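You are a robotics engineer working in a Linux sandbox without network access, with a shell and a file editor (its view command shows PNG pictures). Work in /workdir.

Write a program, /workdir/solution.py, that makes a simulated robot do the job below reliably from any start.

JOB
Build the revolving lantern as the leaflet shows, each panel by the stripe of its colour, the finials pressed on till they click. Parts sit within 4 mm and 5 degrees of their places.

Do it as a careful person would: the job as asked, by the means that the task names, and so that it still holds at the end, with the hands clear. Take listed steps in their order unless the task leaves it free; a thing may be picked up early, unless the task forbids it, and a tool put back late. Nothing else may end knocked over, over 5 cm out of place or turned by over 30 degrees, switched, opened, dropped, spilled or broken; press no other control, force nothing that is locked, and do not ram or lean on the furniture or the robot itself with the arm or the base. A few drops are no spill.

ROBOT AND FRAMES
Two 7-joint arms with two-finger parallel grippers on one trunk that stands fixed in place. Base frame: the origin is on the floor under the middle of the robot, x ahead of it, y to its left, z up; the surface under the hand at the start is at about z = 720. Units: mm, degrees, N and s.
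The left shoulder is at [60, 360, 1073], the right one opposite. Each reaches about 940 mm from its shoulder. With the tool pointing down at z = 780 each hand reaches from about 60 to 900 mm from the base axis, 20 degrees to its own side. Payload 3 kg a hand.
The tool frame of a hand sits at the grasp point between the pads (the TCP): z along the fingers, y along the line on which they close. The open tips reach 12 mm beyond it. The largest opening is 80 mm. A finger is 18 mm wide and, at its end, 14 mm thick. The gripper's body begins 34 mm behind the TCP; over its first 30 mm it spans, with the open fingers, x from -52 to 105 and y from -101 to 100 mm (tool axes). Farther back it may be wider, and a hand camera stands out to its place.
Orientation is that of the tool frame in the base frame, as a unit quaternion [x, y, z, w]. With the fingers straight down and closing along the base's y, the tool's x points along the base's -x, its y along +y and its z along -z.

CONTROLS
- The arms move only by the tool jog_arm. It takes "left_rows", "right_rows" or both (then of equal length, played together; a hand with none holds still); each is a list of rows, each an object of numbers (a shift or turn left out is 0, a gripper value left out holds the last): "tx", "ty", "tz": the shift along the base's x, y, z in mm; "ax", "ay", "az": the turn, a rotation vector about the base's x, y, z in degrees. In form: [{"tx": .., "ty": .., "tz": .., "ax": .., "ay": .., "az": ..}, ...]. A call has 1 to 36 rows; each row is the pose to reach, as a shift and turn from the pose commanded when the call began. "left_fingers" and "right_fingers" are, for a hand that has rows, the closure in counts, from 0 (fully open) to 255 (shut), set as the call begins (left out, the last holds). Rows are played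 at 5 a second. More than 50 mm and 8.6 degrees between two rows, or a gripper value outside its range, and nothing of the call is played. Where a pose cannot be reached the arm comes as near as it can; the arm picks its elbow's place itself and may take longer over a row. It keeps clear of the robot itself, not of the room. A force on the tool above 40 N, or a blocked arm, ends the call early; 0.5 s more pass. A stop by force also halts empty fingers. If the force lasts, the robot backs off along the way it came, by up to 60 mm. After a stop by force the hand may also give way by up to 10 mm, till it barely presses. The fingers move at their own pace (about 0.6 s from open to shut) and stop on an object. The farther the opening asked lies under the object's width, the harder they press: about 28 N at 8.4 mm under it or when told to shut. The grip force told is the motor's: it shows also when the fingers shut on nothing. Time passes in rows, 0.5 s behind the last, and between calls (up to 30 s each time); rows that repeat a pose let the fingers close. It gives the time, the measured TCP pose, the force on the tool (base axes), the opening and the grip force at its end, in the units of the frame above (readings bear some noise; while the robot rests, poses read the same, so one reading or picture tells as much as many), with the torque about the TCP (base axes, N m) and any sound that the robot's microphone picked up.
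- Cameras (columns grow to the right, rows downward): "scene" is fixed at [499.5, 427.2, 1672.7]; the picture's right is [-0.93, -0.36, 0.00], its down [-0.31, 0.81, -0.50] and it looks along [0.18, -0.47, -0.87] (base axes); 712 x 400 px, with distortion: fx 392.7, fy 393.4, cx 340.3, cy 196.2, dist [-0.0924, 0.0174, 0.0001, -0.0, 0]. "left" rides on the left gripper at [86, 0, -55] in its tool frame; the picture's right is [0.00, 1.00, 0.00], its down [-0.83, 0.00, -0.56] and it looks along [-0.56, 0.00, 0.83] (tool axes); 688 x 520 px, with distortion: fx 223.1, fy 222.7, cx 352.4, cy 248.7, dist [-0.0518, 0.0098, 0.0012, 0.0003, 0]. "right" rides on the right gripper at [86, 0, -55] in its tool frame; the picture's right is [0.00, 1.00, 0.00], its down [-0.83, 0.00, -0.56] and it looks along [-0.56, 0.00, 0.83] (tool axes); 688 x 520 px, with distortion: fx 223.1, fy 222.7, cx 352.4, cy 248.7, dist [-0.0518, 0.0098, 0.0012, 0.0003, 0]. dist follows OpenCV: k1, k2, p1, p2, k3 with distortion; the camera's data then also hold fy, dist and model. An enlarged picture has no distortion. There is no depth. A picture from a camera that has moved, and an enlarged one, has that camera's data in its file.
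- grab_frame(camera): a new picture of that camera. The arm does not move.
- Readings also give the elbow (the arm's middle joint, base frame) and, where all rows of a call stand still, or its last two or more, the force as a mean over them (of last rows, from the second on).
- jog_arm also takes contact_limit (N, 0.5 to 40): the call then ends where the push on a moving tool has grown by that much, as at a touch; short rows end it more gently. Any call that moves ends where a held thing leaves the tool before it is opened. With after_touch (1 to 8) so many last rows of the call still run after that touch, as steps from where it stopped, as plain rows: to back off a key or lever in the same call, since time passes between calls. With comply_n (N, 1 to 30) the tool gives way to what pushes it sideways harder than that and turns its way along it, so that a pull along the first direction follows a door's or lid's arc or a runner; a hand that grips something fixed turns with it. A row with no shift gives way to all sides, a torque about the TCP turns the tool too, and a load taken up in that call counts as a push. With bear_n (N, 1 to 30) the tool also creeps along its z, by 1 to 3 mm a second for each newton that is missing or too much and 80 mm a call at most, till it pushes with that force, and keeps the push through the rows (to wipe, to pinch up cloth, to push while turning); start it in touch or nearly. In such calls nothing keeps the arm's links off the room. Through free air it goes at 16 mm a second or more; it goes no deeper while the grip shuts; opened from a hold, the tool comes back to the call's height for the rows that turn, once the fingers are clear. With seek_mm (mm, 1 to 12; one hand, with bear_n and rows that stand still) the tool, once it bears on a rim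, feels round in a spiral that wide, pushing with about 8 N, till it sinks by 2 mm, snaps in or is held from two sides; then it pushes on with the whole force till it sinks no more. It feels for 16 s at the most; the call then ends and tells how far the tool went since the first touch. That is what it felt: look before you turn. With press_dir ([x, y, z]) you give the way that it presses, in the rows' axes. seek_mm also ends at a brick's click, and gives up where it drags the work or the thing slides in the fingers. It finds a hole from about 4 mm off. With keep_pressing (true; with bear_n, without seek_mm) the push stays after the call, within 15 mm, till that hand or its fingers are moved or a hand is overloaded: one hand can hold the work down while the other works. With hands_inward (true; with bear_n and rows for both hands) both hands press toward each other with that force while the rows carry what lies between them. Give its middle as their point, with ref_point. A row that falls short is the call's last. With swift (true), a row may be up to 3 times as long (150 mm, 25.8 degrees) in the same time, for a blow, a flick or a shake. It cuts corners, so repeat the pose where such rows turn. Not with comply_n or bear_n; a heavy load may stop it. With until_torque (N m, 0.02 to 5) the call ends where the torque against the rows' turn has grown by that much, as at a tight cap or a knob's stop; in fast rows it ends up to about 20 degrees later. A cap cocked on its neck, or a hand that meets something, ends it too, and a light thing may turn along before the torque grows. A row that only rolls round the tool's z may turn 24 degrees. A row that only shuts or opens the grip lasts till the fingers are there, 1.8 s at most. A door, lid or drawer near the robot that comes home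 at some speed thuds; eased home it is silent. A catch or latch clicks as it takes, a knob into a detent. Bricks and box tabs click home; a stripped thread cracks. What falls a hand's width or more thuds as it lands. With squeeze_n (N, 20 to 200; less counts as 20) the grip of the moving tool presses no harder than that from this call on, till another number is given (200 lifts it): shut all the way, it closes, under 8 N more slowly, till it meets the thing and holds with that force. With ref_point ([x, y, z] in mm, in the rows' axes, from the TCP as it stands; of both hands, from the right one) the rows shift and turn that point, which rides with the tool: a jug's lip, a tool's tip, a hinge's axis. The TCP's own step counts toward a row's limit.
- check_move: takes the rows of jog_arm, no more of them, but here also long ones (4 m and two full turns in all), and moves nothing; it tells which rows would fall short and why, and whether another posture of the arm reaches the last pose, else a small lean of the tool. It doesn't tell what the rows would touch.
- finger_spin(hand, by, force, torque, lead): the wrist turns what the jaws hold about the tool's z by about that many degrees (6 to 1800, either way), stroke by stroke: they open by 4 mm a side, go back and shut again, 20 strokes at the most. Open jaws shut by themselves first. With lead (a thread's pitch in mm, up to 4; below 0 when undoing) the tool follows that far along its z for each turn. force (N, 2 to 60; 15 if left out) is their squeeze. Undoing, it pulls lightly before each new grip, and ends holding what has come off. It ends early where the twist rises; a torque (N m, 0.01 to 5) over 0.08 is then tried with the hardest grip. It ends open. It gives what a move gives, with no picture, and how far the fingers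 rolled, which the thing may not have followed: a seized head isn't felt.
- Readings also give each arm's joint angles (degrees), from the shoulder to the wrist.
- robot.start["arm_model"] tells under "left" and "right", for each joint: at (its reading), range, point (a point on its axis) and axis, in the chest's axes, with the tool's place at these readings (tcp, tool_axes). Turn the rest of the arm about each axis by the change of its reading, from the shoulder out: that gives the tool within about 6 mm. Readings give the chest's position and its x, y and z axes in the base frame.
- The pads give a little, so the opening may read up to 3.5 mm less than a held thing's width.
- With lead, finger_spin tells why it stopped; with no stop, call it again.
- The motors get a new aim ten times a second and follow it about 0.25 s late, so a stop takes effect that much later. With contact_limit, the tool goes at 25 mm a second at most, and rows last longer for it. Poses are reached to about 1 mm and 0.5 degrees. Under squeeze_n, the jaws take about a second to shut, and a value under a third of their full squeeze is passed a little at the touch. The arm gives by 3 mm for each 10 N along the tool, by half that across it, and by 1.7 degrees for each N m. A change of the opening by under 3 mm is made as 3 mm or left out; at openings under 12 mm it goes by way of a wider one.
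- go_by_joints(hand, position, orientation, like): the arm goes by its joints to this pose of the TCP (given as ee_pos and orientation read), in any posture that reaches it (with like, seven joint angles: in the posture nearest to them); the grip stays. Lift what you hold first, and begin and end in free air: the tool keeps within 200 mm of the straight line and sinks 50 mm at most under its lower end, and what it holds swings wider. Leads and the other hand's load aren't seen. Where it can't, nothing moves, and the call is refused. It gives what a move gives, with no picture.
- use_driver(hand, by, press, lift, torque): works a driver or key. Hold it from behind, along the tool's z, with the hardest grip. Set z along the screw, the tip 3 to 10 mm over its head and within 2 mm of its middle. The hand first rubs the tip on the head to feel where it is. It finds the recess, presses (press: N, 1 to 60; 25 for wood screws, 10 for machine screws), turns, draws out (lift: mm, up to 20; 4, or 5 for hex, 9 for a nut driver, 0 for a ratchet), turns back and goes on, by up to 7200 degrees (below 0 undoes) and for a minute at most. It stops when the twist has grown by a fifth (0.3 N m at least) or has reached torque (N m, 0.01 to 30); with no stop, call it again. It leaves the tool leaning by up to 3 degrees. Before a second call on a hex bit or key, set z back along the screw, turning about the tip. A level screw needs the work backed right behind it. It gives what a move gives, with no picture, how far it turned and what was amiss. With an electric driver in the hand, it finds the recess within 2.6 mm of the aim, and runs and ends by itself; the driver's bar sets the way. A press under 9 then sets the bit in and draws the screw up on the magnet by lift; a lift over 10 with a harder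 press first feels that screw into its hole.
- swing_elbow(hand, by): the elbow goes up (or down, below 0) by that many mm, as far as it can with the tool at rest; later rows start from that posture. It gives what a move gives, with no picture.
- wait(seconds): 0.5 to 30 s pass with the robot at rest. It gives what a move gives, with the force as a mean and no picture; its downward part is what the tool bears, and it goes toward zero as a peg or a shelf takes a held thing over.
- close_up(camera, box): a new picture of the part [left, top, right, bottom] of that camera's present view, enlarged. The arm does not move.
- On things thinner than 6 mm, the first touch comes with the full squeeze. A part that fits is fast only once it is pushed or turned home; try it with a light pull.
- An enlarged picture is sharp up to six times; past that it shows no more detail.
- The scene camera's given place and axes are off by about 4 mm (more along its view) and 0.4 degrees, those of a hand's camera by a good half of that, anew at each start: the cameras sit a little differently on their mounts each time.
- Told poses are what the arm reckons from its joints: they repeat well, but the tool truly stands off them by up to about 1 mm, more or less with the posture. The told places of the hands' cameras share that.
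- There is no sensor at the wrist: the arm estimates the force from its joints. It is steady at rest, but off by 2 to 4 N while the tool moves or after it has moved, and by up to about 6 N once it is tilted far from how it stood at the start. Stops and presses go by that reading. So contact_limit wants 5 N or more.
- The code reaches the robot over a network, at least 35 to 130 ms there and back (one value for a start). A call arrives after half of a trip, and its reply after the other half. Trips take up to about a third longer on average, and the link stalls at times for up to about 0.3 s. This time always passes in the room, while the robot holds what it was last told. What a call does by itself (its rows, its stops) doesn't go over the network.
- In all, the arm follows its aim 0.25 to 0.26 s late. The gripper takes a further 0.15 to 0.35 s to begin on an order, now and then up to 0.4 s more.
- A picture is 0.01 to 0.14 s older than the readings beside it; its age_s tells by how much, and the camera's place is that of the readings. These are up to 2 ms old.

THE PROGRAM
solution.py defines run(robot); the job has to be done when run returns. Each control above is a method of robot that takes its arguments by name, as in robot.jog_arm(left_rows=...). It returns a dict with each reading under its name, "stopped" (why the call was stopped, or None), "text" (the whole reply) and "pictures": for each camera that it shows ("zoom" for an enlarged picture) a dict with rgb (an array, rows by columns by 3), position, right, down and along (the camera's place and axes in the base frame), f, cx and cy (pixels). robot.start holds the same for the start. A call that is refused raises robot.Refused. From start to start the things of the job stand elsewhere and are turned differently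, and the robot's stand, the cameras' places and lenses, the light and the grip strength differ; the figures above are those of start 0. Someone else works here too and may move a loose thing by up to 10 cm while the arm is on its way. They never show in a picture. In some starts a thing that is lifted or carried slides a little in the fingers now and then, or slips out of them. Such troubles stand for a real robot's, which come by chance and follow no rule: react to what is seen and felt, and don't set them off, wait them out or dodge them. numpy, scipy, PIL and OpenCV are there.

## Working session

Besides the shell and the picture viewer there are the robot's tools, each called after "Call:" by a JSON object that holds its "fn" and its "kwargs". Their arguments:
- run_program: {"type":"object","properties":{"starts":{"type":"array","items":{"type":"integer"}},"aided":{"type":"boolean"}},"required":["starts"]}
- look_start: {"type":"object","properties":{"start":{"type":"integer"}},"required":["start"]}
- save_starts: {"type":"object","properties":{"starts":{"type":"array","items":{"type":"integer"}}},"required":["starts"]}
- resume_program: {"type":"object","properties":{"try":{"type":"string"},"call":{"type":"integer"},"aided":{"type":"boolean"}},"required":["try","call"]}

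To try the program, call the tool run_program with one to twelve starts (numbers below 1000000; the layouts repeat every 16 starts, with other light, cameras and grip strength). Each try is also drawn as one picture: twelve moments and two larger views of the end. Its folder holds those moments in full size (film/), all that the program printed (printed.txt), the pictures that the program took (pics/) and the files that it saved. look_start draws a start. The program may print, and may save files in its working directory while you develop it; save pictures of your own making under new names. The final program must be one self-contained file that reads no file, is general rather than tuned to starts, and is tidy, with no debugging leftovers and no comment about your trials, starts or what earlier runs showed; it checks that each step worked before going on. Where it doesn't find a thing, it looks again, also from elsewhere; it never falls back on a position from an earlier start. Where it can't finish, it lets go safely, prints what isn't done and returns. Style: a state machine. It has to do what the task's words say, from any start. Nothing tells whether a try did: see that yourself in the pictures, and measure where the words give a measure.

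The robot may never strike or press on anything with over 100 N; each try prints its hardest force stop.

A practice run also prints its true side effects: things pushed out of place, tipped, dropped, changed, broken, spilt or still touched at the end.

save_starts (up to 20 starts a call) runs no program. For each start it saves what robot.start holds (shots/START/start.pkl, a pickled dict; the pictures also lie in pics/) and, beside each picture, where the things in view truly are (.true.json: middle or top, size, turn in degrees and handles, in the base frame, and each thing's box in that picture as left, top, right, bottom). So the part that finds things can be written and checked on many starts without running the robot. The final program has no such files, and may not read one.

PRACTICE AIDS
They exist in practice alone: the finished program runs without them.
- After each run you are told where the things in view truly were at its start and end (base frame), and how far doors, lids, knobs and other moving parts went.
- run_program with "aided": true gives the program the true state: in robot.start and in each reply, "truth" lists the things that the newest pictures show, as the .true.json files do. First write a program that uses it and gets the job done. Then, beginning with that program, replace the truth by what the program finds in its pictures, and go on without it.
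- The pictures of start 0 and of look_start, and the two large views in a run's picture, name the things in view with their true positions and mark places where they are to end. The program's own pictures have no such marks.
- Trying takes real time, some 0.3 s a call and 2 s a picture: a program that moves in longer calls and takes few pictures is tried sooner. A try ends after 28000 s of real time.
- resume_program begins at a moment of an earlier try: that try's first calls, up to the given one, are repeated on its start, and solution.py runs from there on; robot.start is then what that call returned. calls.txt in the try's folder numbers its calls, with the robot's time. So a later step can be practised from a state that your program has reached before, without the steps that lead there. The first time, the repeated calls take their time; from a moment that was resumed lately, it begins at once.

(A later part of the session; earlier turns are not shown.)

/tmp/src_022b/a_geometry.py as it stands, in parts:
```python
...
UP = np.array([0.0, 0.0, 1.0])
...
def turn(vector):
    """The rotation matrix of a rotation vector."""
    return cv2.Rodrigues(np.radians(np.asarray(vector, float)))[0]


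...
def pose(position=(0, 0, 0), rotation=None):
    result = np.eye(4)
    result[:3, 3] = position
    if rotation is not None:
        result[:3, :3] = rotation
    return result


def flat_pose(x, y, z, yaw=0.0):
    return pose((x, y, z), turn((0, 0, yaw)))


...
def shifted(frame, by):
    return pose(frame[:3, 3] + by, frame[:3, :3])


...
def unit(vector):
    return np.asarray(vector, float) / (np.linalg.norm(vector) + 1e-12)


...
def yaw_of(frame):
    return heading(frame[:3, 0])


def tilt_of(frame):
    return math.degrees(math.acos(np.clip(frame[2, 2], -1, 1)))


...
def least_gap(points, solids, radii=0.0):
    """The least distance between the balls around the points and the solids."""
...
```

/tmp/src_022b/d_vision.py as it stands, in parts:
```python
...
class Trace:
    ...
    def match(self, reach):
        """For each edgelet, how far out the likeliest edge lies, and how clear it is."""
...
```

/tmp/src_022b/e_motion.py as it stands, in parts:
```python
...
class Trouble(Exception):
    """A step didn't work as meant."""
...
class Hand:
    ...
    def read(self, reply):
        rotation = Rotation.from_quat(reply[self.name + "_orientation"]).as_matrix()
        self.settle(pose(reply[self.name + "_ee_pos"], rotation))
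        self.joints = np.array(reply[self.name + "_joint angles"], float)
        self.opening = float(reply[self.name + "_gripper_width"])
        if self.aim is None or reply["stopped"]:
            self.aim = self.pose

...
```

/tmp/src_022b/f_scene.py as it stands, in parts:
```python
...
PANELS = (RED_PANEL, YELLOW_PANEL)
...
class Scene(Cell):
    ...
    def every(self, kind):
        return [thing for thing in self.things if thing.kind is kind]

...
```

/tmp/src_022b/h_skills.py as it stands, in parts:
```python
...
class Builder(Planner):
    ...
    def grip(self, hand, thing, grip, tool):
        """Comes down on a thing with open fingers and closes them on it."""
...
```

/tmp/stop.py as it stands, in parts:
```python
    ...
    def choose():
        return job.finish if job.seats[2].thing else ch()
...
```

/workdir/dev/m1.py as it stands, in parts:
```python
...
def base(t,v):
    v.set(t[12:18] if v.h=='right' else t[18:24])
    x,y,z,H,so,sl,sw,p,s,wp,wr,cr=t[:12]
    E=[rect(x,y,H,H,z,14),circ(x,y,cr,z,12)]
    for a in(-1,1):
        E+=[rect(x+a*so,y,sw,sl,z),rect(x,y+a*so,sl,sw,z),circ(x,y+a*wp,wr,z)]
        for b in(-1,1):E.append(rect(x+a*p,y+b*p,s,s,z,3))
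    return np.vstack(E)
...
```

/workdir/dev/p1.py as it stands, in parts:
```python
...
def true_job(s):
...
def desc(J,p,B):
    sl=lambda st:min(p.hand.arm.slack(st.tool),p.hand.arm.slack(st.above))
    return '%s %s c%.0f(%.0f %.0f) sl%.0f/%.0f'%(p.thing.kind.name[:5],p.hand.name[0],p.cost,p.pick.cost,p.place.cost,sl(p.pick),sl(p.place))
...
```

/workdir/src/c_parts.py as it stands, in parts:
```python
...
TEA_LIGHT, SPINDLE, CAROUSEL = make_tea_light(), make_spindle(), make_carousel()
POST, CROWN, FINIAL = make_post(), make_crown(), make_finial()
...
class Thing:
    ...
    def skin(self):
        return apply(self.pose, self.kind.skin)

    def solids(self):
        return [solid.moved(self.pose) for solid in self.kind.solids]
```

```bash
cd /workdir; python - <<'E'
import cv2,numpy as np
ims=[cv2.imread(f'runs/024_start51/ov/{n}_gauge.jpg') for n in(215,219,325)]
print([i.shape for i in ims]);cv2.imwrite('/tmp/a.png',np.vstack(ims))
E
cat src/d_vision.py
```

```text
[(600, 1600, 3), (600, 1600, 3), (600, 1600, 3)]
# ----------------------------------------------------------------------------------------------
# Vision: things are sought by their colours, then measured by fitting their edges.
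# ----------------------------------------------------------------------------------------------
BOARD_COLOUR = np.array([200.0, 180.0, 140.0])
TRACE = np.arange(-24, 25)     # the samples across an edge
GRID_STEP = 2.5


def camera_pose(picture):
    axes = np.array([picture["right"], picture["down"], picture["along"]], float).T
    left, _, right = np.linalg.svd(axes)
    return pose(picture["position"], left @ right)


def ramp(values, low, high):
    return np.clip((values - low) / (high - low), 0, 1)


def colour_share(rgb, colour, board):
    """How far pixels have a colour, judged against the board's colour in the same camera."""
    logs = np.log((rgb + np.float32(4)) / (board + 4).astype(np.float32))
    light, red, yellow = logs[..., 0], logs[..., 0] - logs[..., 1], logs[..., 1] - logs[..., 2]
    if colour == DARK:
        return ramp(light, -0.5, -1.0)
    if colour == WHITE:
        return ramp(red + yellow, -0.07, -0.17) * ramp(light, -0.9, -0.5)
    if colour == RED:
        return ramp(red, 0.28, 0.48)
    if colour == YELLOW:
        return ramp(yellow, 0.45, 0.75) * ramp(red, 0.6, 0.4) * ramp(light, -1.7, -1.2)
    if colour == GOLD:
        return ramp(yellow, 0.35, 0.65)
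    if colour == WOOD:
        return ramp(yellow, 0.13, 0.25) * ramp(yellow + 0.5 * light, 0.65, 0.4) * ramp(red, 0.6, 0.4)
    if colour == PALE:
        return ramp(np.abs(red), 0.09, 0.05) * ramp(np.abs(yellow), 0.16, 0.1)
    return np.ones_like(light)


class View:
    """A picture, the camera's pose for it, and the parts of the robot that may hide things."""

    def __init__(self, picture, hand, blockers):
        self.hand, self.blockers = hand, blockers
        self.told = camera_pose(picture)
        self.pose = self.told @ hand.mount_error
        self.focus, self.centre = picture["f"], np.array([picture["cx"], picture["cy"]])
        self.rgb = cv2.GaussianBlur(np.asarray(picture["rgb"], np.uint8), (0, 0), 0.7)
        self.size = np.array(self.rgb.shape[1::-1])

    def project(self, points):
        """The pixels at which points show, and their depths."""
        local = (np.asarray(points) - self.pose[:3, 3]) @ self.pose[:3, :3]
        depth = np.maximum(local[..., 2], 1e-3)
        return self.centre + self.focus * local[..., :2] / depth[..., None], depth

    def shows(self, points, solids=(), border=4):
        pixels = self.project(points)[0]
        seen = ((pixels > border) & (pixels < self.size - border)).all(1)
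        eye = self.pose[:3, 3]
        seen[seen] = ~hidden(eye, points[seen], self.blockers, 0.8)
        seen[seen] = ~hidden(eye, points[seen], solids, -0.6)
        return seen

    def sample(self, pixels):
        pixels = np.clip(pixels, -1e4, 1e4).astype(np.float32)
        return cv2.remap(self.rgb, pixels, None, cv2.INTER_LINEAR,
                         borderMode=cv2.BORDER_REPLICATE).astype(np.float32)

    def open_pixels(self, solids):
        """A mask of the pixels that neither the robot nor these solids cover."""
        mask = np.ones(self.rgb.shape[:2], np.uint8)
        for solid in self.blockers + solids:
            pixels, depth = self.project(solid.outline(1.0))
            pixels = pixels[depth > 5]
            if len(pixels) > 2:
                cv2.fillConvexPoly(mask, cv2.convexHull(np.clip(pixels, -9e3, 9e3).astype(np.int32)), 0)
        return mask


class Trace:
    """What a view shows across the visible edgelets of a thing, out to a reach in mm."""

    def __init__(self, view, thing, solids, reach):
        self.view, self.thing = view, thing
        rows, eye = thing.kind.edges, view.pose[:3, 3]
        to_eye = apply(inverse(thing.pose), eye) - rows[:, :3]
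        rows = rows[((rows[:, 6:9] * to_eye).sum(1) > 0) != ((rows[:, 9:12] * to_eye).sum(1) > 0)]
        points = apply(thing.pose, rows[:, :3])
        seen = view.shows(points, solids)
        self.count, self.visible = int(seen.sum()), seen.mean() if len(seen) else 0.0
        if not self.count:
            return
        rows, self.points = rows[seen], points[seen]
        tangents, outward = rows[:, 3:6] @ thing.pose[:3, :3].T, rows[:, 12:15] @ thing.pose[:3, :3].T
        across = np.cross(tangents, self.points - eye)
        across *= np.where((across * outward).sum(1) < 0, -1, 1)[:, None]
        self.across = across / (np.linalg.norm(across, axis=1, keepdims=True) + 1e-9)
        pixels = view.project(self.points)[0]
        normals = self.across @ view.pose[:3, :2]
        normals /= np.linalg.norm(normals, axis=1, keepdims=True) + 1e-9
        moved = view.project(self.points + self.across)[0] - pixels
        self.grain = 1 / np.maximum((moved * normals).sum(1), 1e-3)       # mm to a pixel
        self.step = np.maximum(max(reach / 20, 0.13), 0.5 * self.grain)
        line = pixels[:, None] + normals[:, None] * np.outer(self.step / self.grain, TRACE)[..., None]
        along = normals[:, None, ::-1] * (1, -1)
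        rgb = sum(view.sample(line + shift * along) for shift in (-3, -1, 1, 3)) / 4
        shade = np.sqrt(rgb / 255)
        self.strength = np.linalg.norm(shade[:, 6:-2] - shade[:, 2:-6], axis=2)
        inside = np.ones_like(self.strength)
        for colour in set(rows[:, 15].astype(int)) - {ANY}:
            which = rows[:, 15] == colour
            inside[which] = colour_share(rgb[which, :-8], colour, view.hand.board_colour)
        self.evidence = self.strength ** 2 / (self.strength ** 2 + 0.035 ** 2) * (0.3 + 0.7 * inside)

    def match(self, reach):
        """For each edgelet, how far out the likeliest edge lies, and how clear it is."""
        before, middle, after = self.strength[:, :-2], self.strength[:, 1:-1], self.strength[:, 2:]
        places = np.outer(self.step, TRACE[5:-5])
        nearness = np.exp(-2 * (places / np.maximum(reach, 3 * self.grain)[:, None]) ** 2)
        peaks = self.evidence[:, 1:-1] * ((middle >= before) & (middle > after))
        best = np.arange(self.count), (peaks * np.sqrt(middle) * nearness).argmax(1)
        bend = np.minimum(before[best] - 2 * middle[best] + after[best], -1e-6)
        between_samples = np.clip(0.5 * (before[best] - after[best]) / bend, -0.5, 0.5)
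        return places[best] + between_samples * self.step, peaks[best]

    def agreement(self):
        """The share of the edgelets that lie on an edge in the picture."""
        offsets, clearness = self.match(1.0)
        return float(np.mean(clearness * np.exp(-0.5 * offsets ** 2 / (0.35 ** 2 + self.grain ** 2))))


class Freedom:
    """A shift and a turn that a fit may find, with the spread that is expected of each."""

    def __init__(self, spread):
        self.spread, self.value = np.maximum(np.array(spread, float), 1e-3), np.zeros(6)

    def motion(self):
        return pose(self.value[:3], turn(self.value[3:]))


class Fit:
    """Moves things and cameras, within the freedoms given, till their edges match the views."""

    def __init__(self, views, things, solids):
        self.views, self.things, self.solids, self.freedoms = views, things, solids, []
        for view in views:
            view.pose = view.told @ view.hand.mount_error
        self.starts = {item: item.pose for item in views + things}
        self.links = {item: [] for item in self.starts}

    def free(self, items, spread, frame=None):
        """Lets the items move as one in the axes of the frame, or each in its own."""
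        freedom = Freedom(spread)
        self.freedoms.append(freedom)
        for item in items:
            self.links[item].append((freedom, item.pose if frame is None else frame))
        return freedom

    def free_views(self, views, shift, spin):
        """Lets each place of a camera be off by itself."""
        while views:
            same = [view for view in views if distance(view.told, views[0].told) < 0.5]
            self.free(same, [shift] * 3 + [spin] * 3)
            views = [view for view in views if view not in same]

    def update(self):
        for item, links in self.links.items():
            item.pose = self.starts[item]
            for freedom, frame in links:
                item.pose = frame @ freedom.motion() @ inverse(frame) @ item.pose

    def values(self):
        return np.concatenate([freedom.value for freedom in self.freedoms])

    def adopt(self, values):
        for freedom, value in zip(self.freedoms, values.reshape(-1, 6).copy()):
            freedom.value = value
        self.update()

    def traces(self, reach, things=None, views=None):
        """The traces of the things; the first thing's edges are kept out of those of the others."""
        solids = self.solids + [solid for thing in self.things for solid in thing.solids()]
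        halo = [Solid(solid.frame, solid.half + 2.0, solid.is_round) for solid in self.things[0].solids()]
        traces = [Trace(view, thing, solids + halo * (thing is not self.things[0]), reach)
                  for view in views or self.views for thing in things or self.things]
        return [trace for trace in traces if trace.count > 3]

    def rates(self, trace, freedoms):
        """How far each edgelet moves outward for a unit of each of the freedoms' values."""
        rates = np.zeros((trace.count, len(freedoms), 6))
        for item, sign in ((trace.thing, 1), (trace.view, -1)):
            for freedom, frame in self.links[item]:
                if freedom in freedoms:
                    moments = np.radians(np.cross(trace.points - frame[:3, 3], trace.across))
                    rates[:, freedoms.index(freedom)] += sign * np.hstack(
                        [trace.across @ frame[:3, :3], moments @ frame[:3, :3]])
        return rates.reshape(trace.count, -1)

    def search(self, freedom, reach, things=None, views=None):
        """Tries many values of one freedom, ever nearer to the best, and keeps that one."""
        traces = self.traces(reach, things, views)
        if not traces:
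            return
        rates = np.vstack([self.rates(trace, [freedom]) / trace.step[:, None] for trace in traces])
        evidence = np.vstack([trace.evidence for trace in traces]).astype(np.float32)
        skip = 1 + len(rates) // 300
        rates, evidence = rates[::skip].astype(np.float32), np.pad(evidence[::skip], ((0, 0), (9, 9)))
        stiffness = rates.T @ rates / len(rates) / 9 ** 2 + np.diag(1 / freedom.spread ** 2)
        random, rows = np.random.default_rng(0), np.arange(len(rates))[:, None]
        shape, best = np.linalg.cholesky(np.linalg.inv(stiffness)).T, np.zeros((1, 6))
        for scale, blur, keep in ((1, 2.5, 24), (0.4, 1.8, 12), (0.2, 1.2, 6), (0.1, 0.8, 1)):
            trials = best[random.integers(len(best), size=500)]
            trials = np.vstack([best, trials + scale * random.normal(size=(500, 6)) @ shape])
            places = rates @ trials.T.astype(np.float32) + evidence.shape[1] / 2
            smooth = cv2.GaussianBlur(evidence, (15, 1), blur)
            scores = smooth[rows, np.clip(places, 0, smooth.shape[1] - 1).astype(int)].mean(0)
            scores -= 0.004 * (((trials + freedom.value) / freedom.spread) ** 2).sum(1)
            best = trials[np.argsort(-scores)[:keep]]
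        freedom.value = freedom.value + best[0]
        self.update()

    def refine(self, reaches=(2.5, 1.5, 1.0), things=None):
        """Draws the edgelets onto the nearest edges, by robust least squares."""
        spreads = np.concatenate([freedom.spread for freedom in self.freedoms])
        for reach in reaches:
            traces = self.traces(reach, things)
            if not traces:
                return
            rates = np.vstack([self.rates(trace, self.freedoms) for trace in traces])
            offsets, weights = np.hstack([trace.match(reach) for trace in traces])
            grain = np.concatenate([trace.grain for trace in traces])
            weights *= np.concatenate([np.full(trace.count, min(1, 50 / trace.count))
                                       for trace in traces]) / (0.15 ** 2 + (0.5 * grain) ** 2)
            values = self.values()
            change = np.zeros_like(values)
            for share in (1.0, 0.6, 0.4, 0.3):
                misses = (offsets - rates @ change) / np.maximum(share * reach, 1.2 * grain)
                weighted = rates.T * weights / (1 + misses ** 2) ** 2
                change = np.linalg.solve(weighted @ rates + np.diag(spreads ** -2),
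                                         weighted @ offsets - values / spreads ** 2)
            self.adopt(values + change)

    def start_over(self, freedom, thing, spread):
        """Seeks a clearly better fit of a thing with a wider spread, and gives the quality."""
        random, freedom.spread = np.random.default_rng(0), np.array(spread, float)
        quality, values, gain = self.quality(thing), self.values(), 0.1
        for count in range(30):
            freedom.value = freedom.value * (count % 2) + random.normal(size=6) * spread / (1 + count % 2)
            self.update()
            for reach in (14.0, 6.0):
                self.search(freedom, reach, [thing])
            self.refine()
            if self.quality(thing) > quality + gain:
                quality, values, gain = self.quality(thing), self.values(), 0.0
            self.adopt(values)
        return quality

    def quality(self, thing, views=None):
        """How well the thing's edges agree with the views: from 0 to 1."""
        traces = self.traces(1.0, [thing], views)
        seen = sum(trace.visible for trace in traces)
        return sum(trace.visible * trace.agreement() for trace in traces) / (seen + 0.05)


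class ColourMap:
    """How far the views agree that a colour shows at the points of level grids over a region."""

    def __init__(self, views, covered, low, high):
        self.views, self.low = views, np.array(low, float)
        self.shape = tuple(np.ceil((np.array(high) - low) / GRID_STEP).astype(int))
        self.masks = [view.open_pixels(covered) for view in views]
        self.levels = {}

    def warped(self, view, image, height):
        """An image of the view as it lies on the grid at a height."""
        grid = np.c_[(0, GRID_STEP, 0), (GRID_STEP, 0, 0), np.r_[self.low, height] - view.pose[:3, 3]]
        local = view.pose[:3, :3].T @ grid
        matrix = np.vstack([view.focus * local[:2] + np.outer(view.centre, local[2]), local[2]])
        flat = cv2.warpPerspective(image, matrix, self.shape[::-1],
                                   flags=cv2.INTER_LINEAR | cv2.WARP_INVERSE_MAP)
        depth = local[2, 2] + np.add.outer(local[2, 1] * np.arange(self.shape[0]),
                                           local[2, 0] * np.arange(self.shape[1]))
        return flat * (depth > 20)[..., None]

    def prepare(self, wanted):
        """Works out the grids for pairs of a colour and a height."""
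        sums = {key: 0.0 for key in wanted if key not in self.levels}
        for colour in {colour for colour, _ in sums}:
            for view, mask in zip(self.views, self.masks):
                share = colour_share(view.rgb, colour, view.hand.board_colour)
                image = cv2.blur(np.dstack([share * mask, mask]).astype(np.float32), (3, 3))
                for key in sums:
                    if key[0] == colour:
                        sums[key] = sums[key] + self.warped(view, image, key[1])
        self.levels.update({key: total[..., 0] / (total[..., 1] + 0.3) for key, total in sums.items()})

    def shown(self, rows, frame):
        """The mean share of some spots' colours, with the frame's origin at each grid point."""
        points = apply(frame, rows[:, :3])
        keys = [(int(colour), 4 * round(z / 4)) for colour, z in zip(rows[:, 3], points[:, 2])]
        self.prepare(keys)
        total = np.zeros(self.shape, np.float32)
        for key, offset in zip(keys, (points[:, :2] / GRID_STEP).round().astype(int)):
            here, there = (tuple(slice(max(0, sign * by), max(0, size + min(0, sign * by)))
                                 for by, size in zip(offset, self.shape)) for sign in (-1, 1))
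            total[here] += self.levels[key][there]
        return total / len(rows)

    def candidates(self, kind, rests, heights, count):
        """The likeliest poses of a kind in one of its rests, best first, with their scores."""
        frames = []
        for rest, height in itertools.product(rests, heights):
            period = 360 / kind.turns if tilt_of(rest) < 1 else 360
            stride = np.clip(400 / kind.radius, 3, 45)
            frames += [flat_pose(0, 0, height, yaw) @ rest for yaw in np.arange(0, period, stride)]
        self.prepare([(int(row[3]), 4 * round(apply(frame, row[:3])[2] / 4)) for frame in frames
                      for row in np.vstack([kind.inner, kind.outer])])
        best, which = np.zeros(self.shape, np.float32), np.zeros(self.shape, int)
        for i, frame in enumerate(frames):
            score = self.shown(kind.inner, frame) - 0.8 * self.shown(kind.outer, frame)
            which[score > best] = i
            best = np.maximum(best, score)
        found = []
        while len(found) < count and best.max() > 0.15:
            cell = np.unravel_index(best.argmax(), self.shape)
            place = np.r_[self.low + GRID_STEP * np.array(cell), 0]
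            found.append((shifted(frames[which[cell]], place), float(best[cell])))
            cv2.circle(best, (int(cell[1]), int(cell[0])), round(14 / GRID_STEP), 0, -1)
        return found
```

View /tmp/a.png

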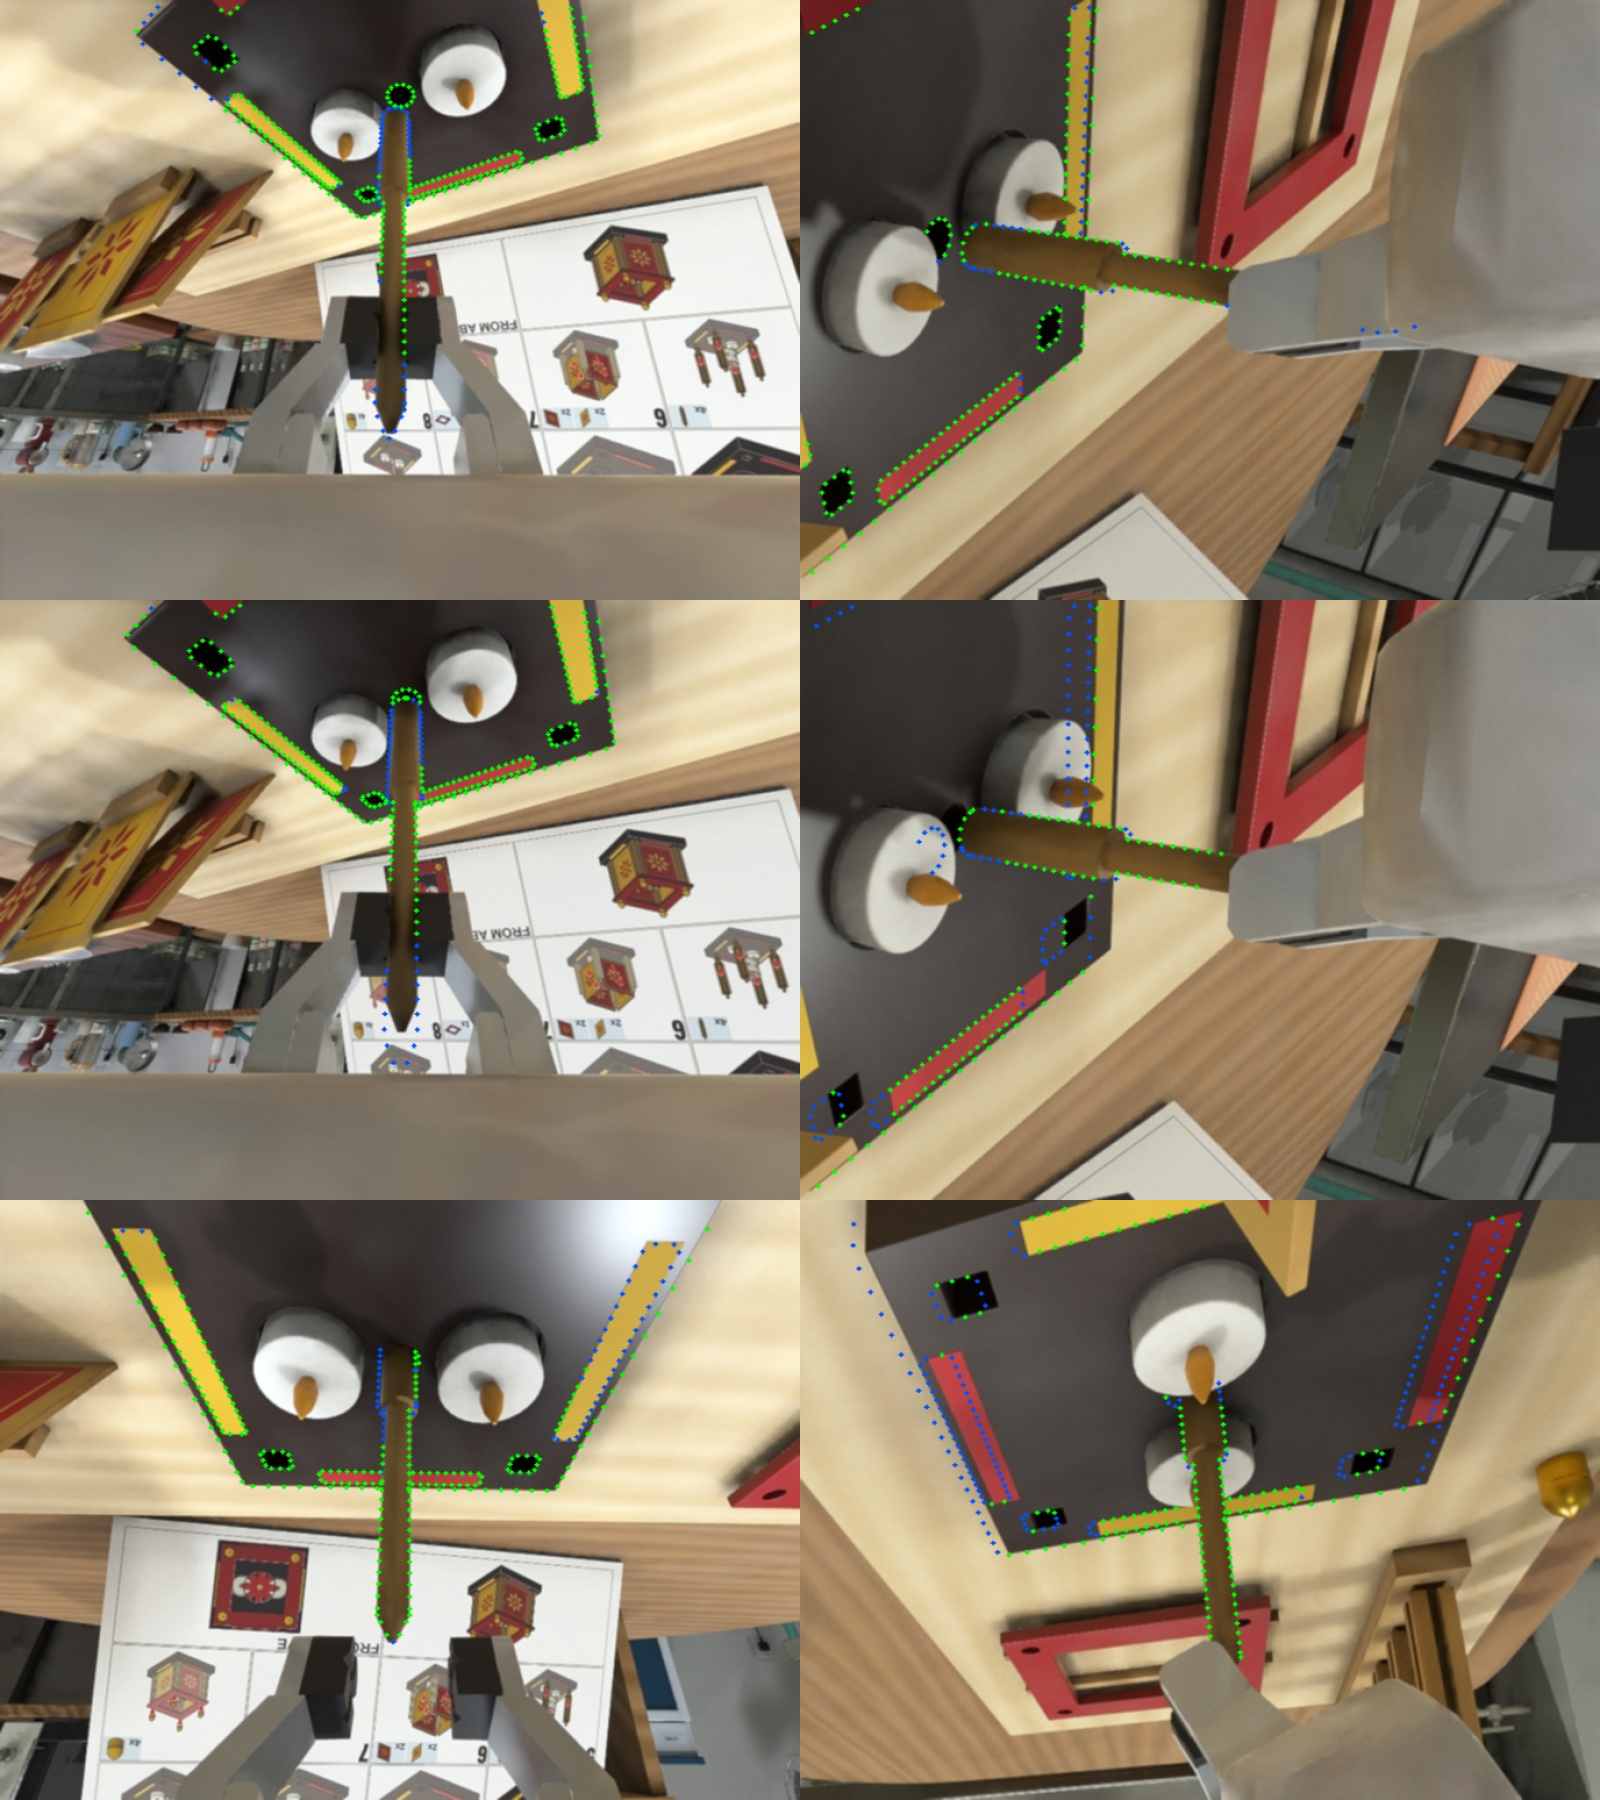

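```bash
cd /workdir; python - <<'E'
import glob,re,collections,numpy as np
Q=collections.defaultdict(list)
for f in sorted(glob.glob('runs/02[12]_*/log.txt')):
    kind=None
    for l in open(f):
        m=re.match(r'#\d+ task (\w+ ?\w*?) \[',l)
        if m:kind=m.group(1)
        m=re.match(r'#(\d+) gauge q ([\d.]+) fq ([\d.]+)',l)
        if m:Q[kind].append((float(m.group(3)),float(m.group(2)),f.split('/')[1],m.group(1)))
for k,v in Q.items():
    a=np.array([x[:2] for x in v]);print(k,len(v),'fq',np.percentile(a[:,0],[0,1,10,50]).round(2),'q',np.percentile(a[:,1],[0,1,10,50]).round(2),sorted(v)[:2])
E
grep -c "enter depth" runs/022*/log.txt | tr '\n' ' '; cat dev/droptest.py; grep -n "GOOD_FIT =" src/*
```

```text
post 200 fq [0.66 0.66 0.68 0.73] q [0.68 0.69 0.72 0.76] [(0.66, 0.74, '022_start45', '268'), (0.66, 0.74, '022_start46', '245')]
spindle 49 fq [0.71 0.71 0.72 0.74] q [0.52 0.54 0.6  0.67] [(0.71, 0.6, '022_start53', '196'), (0.71, 0.67, '022_start44', '147')]
tea light 92 fq [0.62 0.64 0.68 0.72] q [0.42 0.43 0.5  0.57] [(0.62, 0.43, '022_start53', '164'), (0.64, 0.42, '022_start53', '161')]
carousel 44 fq [0.68 0.68 0.69 0.72] q [0.63 0.63 0.64 0.69] [(0.68, 0.64, '022_start45', '215'), (0.68, 0.69, '022_start47', '193')]
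red panel 88 fq [0.72 0.72 0.74 0.77] q [0.52 0.52 0.58 0.65] [(0.72, 0.63, '022_start55', '812'), (0.72, 0.65, '022_start45', '425')]
yellow panel 173 fq [0.64 0.64 0.67 0.71] q [0.5  0.55 0.59 0.62] [(0.64, 0.58, '022_start55', '430'), (0.64, 0.59, '022_start55', '411')]
crown 47 fq [0.53 0.54 0.59 0.77] q [0.64 0.64 0.65 0.69] [(0.53, 0.66, '022_start55', '850'), (0.56, 0.66, '022_start50', '457')]
finial 138 fq [0.58 0.61 0.67 0.74] q [0.7  0.7  0.77 0.81] [(0.58, 0.7, '022_start50', '541'), (0.6, 0.73, '022_start55', '870')]
runs/022_start44/log.txt:18 runs/022_start45/log.txt:19 runs/022_start46/log.txt:17 runs/022_start47/log.txt:17 runs/022_start48/log.txt:17 runs/022_start49/log.txt:17 runs/022_start50/log.txt:17 runs/022_start51/log.txt:1 runs/022_start52/log.txt:17 runs/022_start53/log.txt:17 runs/022_start54/log.txt:17 runs/022_start55/log.txt:43 
KINDS=[POST,POST,SPINDLE,TEA_LIGHT]
_Job=Job
class Job(_Job):
    def survey(self):
        self.take_stock();self.origin=self.site=self.base.pose
        self.rng=np.random.default_rng(int(abs(self.robot.start['pictures']['scene']['position'][0]*1000)))
        self.kind=KINDS[self.rng.integers(len(KINDS))];self.drops=0;self.arm_drop=False
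        self.seats=[s for s in self.seats if s.kind is self.kind][-1:];self.part=None
        print('TEST',self.kind.name);return self.choose
    def loose(self,kind):
        if sys._getframe(1).f_code.co_name=='choose' and kind is not self.kind:return []
        all_=super().loose(kind)
        return [self.part] if kind is self.kind and self.part and sys._getframe(1).f_code.co_name in('choose','unblock') else all_
    def carry(self):
        if self.seat:
            if self.drops:print('RECOVERED',self.drops)
            self.part=self.task.thing;self.troubles=0
            if self.drops>=3 and self.seat.guides:self.seats=[];return self.finish
            self.arm_drop=self.drops<3
        return super().carry()
    def play(self,hand,poses,opening=None,**k):
        if getattr(self,'arm_drop',0) and hand.load and len(poses)>3:
            self.arm_drop=False;self.drops+=1
            super().play(hand,poses[:int(self.rng.integers(1,max(2,len(poses)*0.75)))])
            super().play(hand,[hand.aim]*3,hand.opening+8);hand.grip_width=200
            raise Slipped('DROP %d at %s'%(self.drops,(hand.load.middle()-self.origin[:3,3]).round()))
        return super().play(hand,poses,opening,**k)
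    def push_back(self):return self.finish
import sys
```

```bash
cd /workdir; grep -n "GOOD_FIT" src/*.py | head -3; cat dev/p5.py; cat > dev/p7.py <<'E'
# random layouts of lights and carousel, planned up to the carousel: python dev/p7.py FROM TO
exec(open('/workdir/dev/p1.py').read().split("if __name__")[0])
def layout(n):
    rng=np.random.default_rng(1000+n);s=int(rng.choice([1,3,5,6,8,9,13,14,15,0,4,2]))
    J,B=true_job(s);small=J.every(TEA_LIGHT)+J.every(CAROUSEL)
    for t in small:J.things.remove(t)
    far=rng.permutation([True,rng.random()<.4,rng.random()<.15])
    for t,f in zip(small,far):
        while True:
            p=(rng.uniform(60,108),rng.uniform(-455,-100)) if f else (rng.uniform(-190,60),rng.uniform(-455,140))
            r=t.kind.skin[:,0].max();p=np.array(p)
            t.pose=pose(B+(*p,-12 if p[1]<-421-r else 0))
            if -421-r<p[1]<-421 or p[0]+r>125:continue
            if least_gap(t.skin()+2*UP,J.solids(J.board))>8:break
        J.things.append(t)
    return J,B,small
def settle(J,p):
    th=p.thing;th.pose=p.place.frame;th.support=p.support;th.is_aside=not J.seat
    if p.support:
        up=p.support;n=up.pose[:3,1]*(1,1,0);n=unit(n*np.sign(n@(up.pose-th.pose)[:3,3]));ax=np.cross(UP,n)
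        for t,a in((up,5),(th,19)):t.pose=pose(t.pose[:3,3],turn(ax*a))@flat_pose(0,0,0,yaw_of(t.pose))
    if J.seat:J.seat.thing=th
    elif th.kind not in PANELS and th is not J.base and tilt_of(th.pose)<30:th.pose=flat_pose(*th.pose[:2,3],732)
    J.left_alone.discard(th)
def play(J,B,upto=4):
    out=[];J.note=lambda *a,**k:None;J.origin=J.base.pose;J.site=shifted(J.origin,(-44*(B[0]>800),0,0))
    for t in J.every(FINIAL):J.things.remove(t)
    try:
      while not J.seats[upto-1].thing:
        t1=time.time();st=J.choose()
        if st==J.unblock:st=st()
        p=J.task;settle(J,p)
        if J.seat:J.troubles=0
        if p.thing is not J.base and (p.cost>9 or not J.seat):out.append(('' if J.seat else 'NUDGE ' if p.is_nudge else 'aside ')+desc(J,p,B)+(' flame' if p.grip.width==7.2 else '')+' %.0fs;'%(time.time()-t1))
        if len(out)>14:raise Trouble('loop')
    except Trouble as e:out.append('FAIL '+str(e))
    return out
if __name__=='__main__':
  for n in (range(int(sys.argv[1]),int(sys.argv[2])) if sys.argv[1]!='list' else map(int,sys.argv[2:])):
    J,B,small=layout(n);where=[tuple((t.pose[:2,3]-B[:2]).round().astype(int).tolist()) for t in small]
    print(n,B[:2],where,*play(J,B),flush=True)
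E
(timeout 570 python dev/p7.py 0 20 > /tmp/p7a.txt 2>&1 &  timeout 570 python dev/p7.py 20 40 > /tmp/p7b.txt 2>&1; wait); cat /tmp/p7a.txt /tmp/p7b.txt
```

```text
src/f_scene.py:9:GOOD_FIT, SURE_FIT = 0.42, 0.58
src/f_scene.py:104:        return self.polish(*best) if fallen and best[1] > GOOD_FIT / 2 else best
src/f_scene.py:117:        while idle < POLISH_TRIES * (1 if quality > GOOD_FIT / 2 else 0.2):
# random drops: python dev/p5.py KIND N
exec(open('/workdir/dev/p1.py').read().split("if __name__")[0])
kind=NAMES[sys.argv[1]];res=[]
for trial in range(int(sys.argv[2])):
    rng=np.random.default_rng(trial);s=int(rng.integers(16));J,B=true_job(s);J.origin=J.base.pose
    J.base.pose=J.site=shifted(J.origin,(-37*(B[0]>800),0,0))
    seats=[x for x in J.seats if x.kind is kind];last=seats[rng.integers(len(seats))]
    for f,y in zip(J.every(FINIAL),(-150,-100,60,110)):f.pose=pose(B+(-183,y,0))
    for seat in J.seats[:J.seats.index(last)]:seat.thing=J.loose(seat.kind)[0];seat.thing.pose=J.base.pose@seat.local
    for t in J.loose(TEA_LIGHT)+J.loose(CAROUSEL):
        if t.pose[0,3]>B[0]:t.pose=pose(B+(-150,-300,0))
    part=J.loose(kind)[0]
    while True:
        rest=kind.rests[1 if kind is not TEA_LIGHT else rng.integers(1,3)] if kind is not CROWN else np.eye(4)
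        part.pose=flat_pose(*B+(rng.uniform(-180,90),rng.uniform(-300,300),0),rng.uniform(0,360))@rest
        if least_gap(part.skin(),J.solids(part,J.board))>.5 and (np.abs(part.middle()-J.board.pose[:3,3])[0]<150):break
    regauged(part);out=[s,(part.middle()-B)[:2].round(),'top to %.0f tilt %.0f'%(heading(part.pose[:3,2]),tilt_of(part.pose))];t0=time.time()
    try:
        for n in range(6):
            st=J.choose()
            if st==J.unblock:st=st()
            p=J.task;th=p.thing;th.pose=p.place.frame;th.support=p.support;th.is_aside=not p.is_nudge;regauged(th);J.left_alone.discard(th)
            if not J.seat and tilt_of(th.pose)<30 and th.kind not in STANDS:th.pose=flat_pose(*th.pose[:2,3],732)
            out.append('%s %s c%.0f %s;'%(th.kind.name[:4],p.hand.name[0],p.cost,'SEAT' if J.seat else 'NUDGE' if p.is_nudge else 't%.0f'%tilt_of(th.pose)))
            if J.seat:J.seat.thing=th
            if J.seat and th is part:break
        else:out.append('FAIL loop')
    except Trouble as e:
        starts=Places(part.pose@kind.symmetries);pk=[]
        for nm,sol in(('all',J.solids(part)),('board',[TABLE]+J.board.solids())):
            c=[(g,h,J.stance(h,g,starts,sol,np.inf,[])) for g in kind.grips for h in J.hands];c=[x for x in c if x[2]];pk.append(len(c))
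            if nm=='all':pk.append(sum(J.posed(h,st,sol,[]) for g,h,st in c))
        sp=J.free_spots(part,J.footprint(),False)
        out.append('FAIL picks/posed/free %s spots %s'%(pk,sp and len(sp.frames)))
    print(*out,'%.0fs'%(time.time()-t0),flush=True)
0 [ 810. -180.] [(85, -387), (-143, 130), (-186, -282)] aside yello r c5(2 2) sl25/88 21s; tea l r c14(6 0) sl1/149 flame 13s;
1 [ 760. -180.] [(64, -384), (-152, -348), (77, -131)] aside yello r c4(1 1) sl73/174 29s;
2 [ 810. -180.] [(-106, -125), (69, -413), (72, -186)] aside yello r c8(5 1) sl8/128 13s; tea l r c10(4 3) sl20/50 3s; carou r c10(7 0) sl7/103 3s;
3 [ 810. -130.] [(96, -198), (-136, -371), (79, -414)] aside red p r c6(3 1) sl18/130 22s; tea l r c11(8 1) sl6/116 6s; aside yello r c7(4 1) sl10/131 5s;
4 [810. -80.] [(90, -158), (66, -256), (91, -379)] aside red p r c6(3 1) sl17/123 54s; tea l r c12(7 3) sl7/38 21s; tea l r c14(4 1) sl26/37 flame 13s; carou r c15(9 1) sl6/40 2s;
5 [ 810. -130.] [(-105, 107), (-184, 55), (81, -136)]
6 [810. -80.] [(98, -336), (-89, -243), (-169, -178)] aside yello r c6(3 1) sl16/126 15s; tea l r c13(8 2) sl2/43 4s;
7 [ 810. -130.] [(12, -122), (107, -159), (-158, -190)] tea l r c22(12 1) sl1/39 flame 1s;
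8 [810. -30.] [(-123, -233), (-143, -336), (80, -155)] carou r c12(8 2) sl12/37 2s;
9 [810. -80.] [(100, -239), (61, -401), (96, -358)] aside red p r c6(3 1) sl17/123 39s; tea l r c13(5 0) sl7/89 flame 11s; aside yello r c4(1 1) sl39/126 24s;
10 [810. -80.] [(-88, -119), (-169, -70), (73, -145)]
11 [ 810. -130.] [(65, -314), (-85, 130), (57, -148)] aside yello r c6(3 1) sl15/133 63s; aside tea l r c15(9 3) sl12/188 19s; carou r c10(7 1) sl18/38 4s;
12 [810. -80.] [(84, -219), (-113, -255), (-90, -156)] aside red p r c6(3 1) sl17/123 25s; tea l r c10(7 1) sl2/91 6s;
13 [810. -80.] [(94, -370), (-59, -116), (71, -201)] aside yello r c4(1 1) sl39/134 18s; tea l r c12(7 1) sl2/111 9s; carou r c12(8 0) sl5/72 3s;
14 [ 810. -180.] [(-44, -118), (-105, -142), (89, -390)] aside yello r c8(5 1) sl8/128 5s;
15 [810. -80.] [(-182, -368), (-112, -262), (72, -410)] aside yello r c6(3 1) sl16/126 5s;
16 [ 810. -180.] [(-86, -167), (44, -111), (94, -197)]
20 [ 760. -180.] [(64, -301), (83, -262), (61, -140)] aside yello r c3(1 1) sl63/135 144s; tea l r c11(9 0) sl6/81 14s;
21 [ 810. -180.] [(68, -117), (-14, -112), (81, -193)] tea l r c11(6 2) sl13/41 9s; aside red p r c4(1 1) sl41/126 8s;
22 [ 760. -180.] [(-155, -8), (-52, -126), (92, -299)]
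23 [ 810. -130.] [(-168, -296), (-97, -359), (75, -349)] carou r c12(10 0) sl0/93 3s;
24 [810. -80.] [(103, -167), (-137, -153), (75, -390)] aside red p r c4(1 1) sl41/122 50s; tea l r c15(7 0) sl3/108 flame 10s; aside yello r c6(3 1) sl16/126 4s;
25 [810. -80.] [(73, -227), (-133, 46), (-66, 136)] aside tea l r c2(0 2) sl94/210 0s; aside red p r c6(3 1) sl17/123 20s;
26 [ 810. -180.] [(-82, -352), (-16, -299), (79, -174)] aside red p r c4(1 1) sl88/51 99s; aside yello r c8(5 1) sl8/46 77s; tea l r c11(2 0) sl91/154 flame 20s; carou r c12(11 1) sl4/35 3s;
27 [ 810. -180.] [(36, 135), (77, -416), (-180, 49)] aside yello r c8(5 1) sl8/128 11s; tea l r c13(5 3) sl14/49 5s;
```

```bash
cd /workdir; grep -H -E "slipped|turned in|isn't in the hand" runs/0{17,18,19,21,22}*/printed.txt | sed 's/runs.//; s/.printed.txt//' ; python - <<'E'
import glob,re,collections
C=collections.Counter()
for f in sorted(glob.glob('/workdir/runs/0[12]*/log.txt')):
    kind=None
    for l in open(f):
        m=re.match(r'#\d+ task (\w+ ?\w*?) \[',l)
        if m:kind=m.group(1)
        if ' grip width' in l:C[kind]+=1
print(C)
E
```

```text
017_start24:Trouble: a base has slipped out of the fingers.
017_start24:Trouble: a base has slipped out of the fingers.
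018_start17:Trouble: a post has slipped out of the fingers.
019_start36:Trouble: a post has slipped out of the fingers.
019_start37:Trouble: a crown has slipped out of the fingers.
019_start39:Trouble: the crown has turned in the fingers.
019_start39:Trouble: the crown has turned in the fingers.
019_start39:Trouble: the crown has turned in the fingers.
019_start39:Trouble: the crown has turned in the fingers.
019_start39:Trouble: the crown has turned in the fingers.
019_start39:Trouble: the crown has turned in the fingers.
022_start45:Trouble: a finial has slipped out of the fingers.
022_start48:Trouble: a finial has slipped out of the fingers.
022_start50:Trouble: a crown has slipped out of the fingers.
022_start52:Trouble: a finial has slipped out of the fingers.
022_start53:Trouble: a post has slipped out of the fingers.
022_start55:Trouble: a finial has slipped out of the fingers.
Counter({'finial': 328, 'post': 140, 'red panel': 66, 'tea light': 65, 'yellow panel': 58, 'spindle': 37, 'carousel': 27, 'crown': 27, 'base': 5})
```

```bash
cd /workdir; python - <<'E'
import glob,re,collections
for f in sorted(glob.glob('/workdir/runs/0[12]*/log.txt')):
    kind=None;n=0;L=open(f).read().split('\n');seq=[]
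    calls={int(l.split()[0]):float(l.split()[1]) for l in open(f.replace('log.txt','calls.txt')) if l[0].isdigit()}
    for l in L:
        m=re.match(r'#\d+ task (\w+ ?\w*?) \[',l)
        if m:kind=m.group(1)
        if ' grip width' in l:n+=1;g=int(l.split()[0][1:]);seq.append(kind[0])
        if 'slipped' in l and kind!='base':
            c=int(l.split()[0][1:]);print(f.split('/')[3],kind,'grip no',n,''.join(seq),'call',c-g,'dt %.1f'%(calls[c]-calls[g]),'t',calls[c])
    if 'slipped' not in ''.join(L) and n>15:print('     ',f.split('/')[3],n)
E
```

```text
      014_start12 18
      017_start16 18
      017_start21 91
      018_start16 21
018_start17 post grip no 12 ffffttscpppp call 2 dt 5.6 t 429.7
      018_start20 16
      019_start32 23
      019_start33 21
      019_start34 22
      019_start35 24
019_start36 post grip no 8 fftrtscp call 2 dt 3.5 t 383.0
019_start37 crown grip no 19 ffffftrtscppppryryc call 1 dt 2.0 t 882.4
      019_start38 22
      019_start39 19
      019_start42 21
      019_start43 20
      020_start40 19
      022_start44 21
022_start45 finial grip no 4 ffff call 4 dt 11.0 t 186.1
      022_start46 22
      022_start47 22
022_start48 finial grip no 3 fff call 2 dt 3.9 t 199.0
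      022_start49 21
022_start50 crown grip no 18 fffffttscppppryyrc call 1 dt 2.1 t 726.1
022_start52 finial grip no 1 f call 2 dt 5.1 t 72.4
022_start53 post grip no 10 fffftrtscp call 2 dt 5.8 t 485.7
      022_start54 22
022_start55 finial grip no 1 f call 2 dt 6.0 t 68.1
```

```bash
cd /workdir; python - <<'E'
import glob,re,numpy as np
for f in sorted(glob.glob('/workdir/runs/0[12]*/log.txt')):
    L=open(f).read().split('\n');task=None;slip=False
    for l in L:
        m=re.match(r'#(\d+) (task|found) (\w+ ?\w*?) \[([^\]]*)\] tilt (\d+)',l)
        if 'slipped' in l or 'DROP' in l:slip=True
        if m and m.group(2)=='task':task=(m.group(3),np.array(m.group(4).split(),float));gr=False;slip=False
        if ' grip width' in l:gr=True
        if m and m.group(2)=='found' and task and not gr:
            p=np.array(m.group(4).split(),float);print(f.split('/')[3],m.group(1),task[0],task[1],'->',m.group(3),p,'tilt',m.group(5))
E
```

```text
019_start37 273 post [-138.   298.    78.9] -> post [-143.9  298.8   78.9] tilt 0
019_start40 59 finial [-140.9  -76.7    8.3] -> finial [-140.   -76.8    6.7] tilt 84
019_start40 74 finial [-140.   -76.8    6.7] -> finial [-140.   -76.5    7.5] tilt 84
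019_start40 87 finial [-140.   -76.5    7.5] -> finial [-139.9  -76.7    7. ] tilt 84
019_start40 102 finial [-139.9  -76.7    7. ] -> finial [-140.   -76.6    7.3] tilt 84
019_start40 115 finial [-140.   -76.6    7.3] -> finial [-140.1  -76.5    6.8] tilt 84
019_start40 130 finial [-140.1  -76.5    6.8] -> finial [-140.   -76.5    6.7] tilt 84
019_start41 206 carousel [  94.4 -347.4   33.2] -> carousel [  95.2 -346.3   31.5] tilt 0
019_start41 222 carousel [  98.6 -348.8   32.4] -> carousel [  95.5 -346.6   31.8] tilt 0
019_start41 235 carousel [  95.5 -346.6   31.8] -> carousel [  96.4 -346.7   32.2] tilt 0
019_start41 250 carousel [  99.4 -348.5   32.5] -> carousel [  96.4 -346.8   32.4] tilt 0
019_start41 263 carousel [  96.4 -346.8   32.4] -> carousel [  96.1 -347.    32.8] tilt 0
019_start41 276 carousel [  96.1 -347.    32.8] -> carousel [  96.6 -346.9   32.7] tilt 0
019_start43 43 finial [-118.1   15.4    8.1] -> finial [-118.4   15.2    7.1] tilt 88
020_start40 59 finial [-140.9  -76.7    8.3] -> finial [-140.   -76.5    6.8] tilt 84
020_start40 79 finial [-140.9  -76.7    8.3] -> carousel [ -39.5 -122.9   32.3] tilt 1
020_start40 367 red panel [ -43.5 -362.7   58.3] -> red panel [ -49.1 -362.8   56.7] tilt 5
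021_start103 156 post [ 77.3 440.2  31.4] -> post [-157.3  273.6   75.1] tilt 160
021_start103 170 post [-157.3  273.6   75.1] -> post [-154.4  273.3   83.8] tilt 20
021_start105 211 post [-238.9 -417.4   27.7] -> post [-472.9 -779.3   24.4] tilt 119
021_start105 236 post [-472.9 -779.3   24.4] -> post [-540.6 -995.9   85.3] tilt 131
021_start105 273 post [-540.6 -995.9   85.3] -> post [-360.4 -584.1   32.1] tilt 115
021_start107 222 post [-189.6   44.2    9. ] -> post [-130.1  -32.4    6.9] tilt 90
021_start107 238 post [-130.1  -32.4    6.9] -> post [-134.2  -29.3    6.9] tilt 90
022_start54 42 finial [-149.5  -29.8   11.7] -> finial [-101.   -47.9    9.8] tilt 3
```

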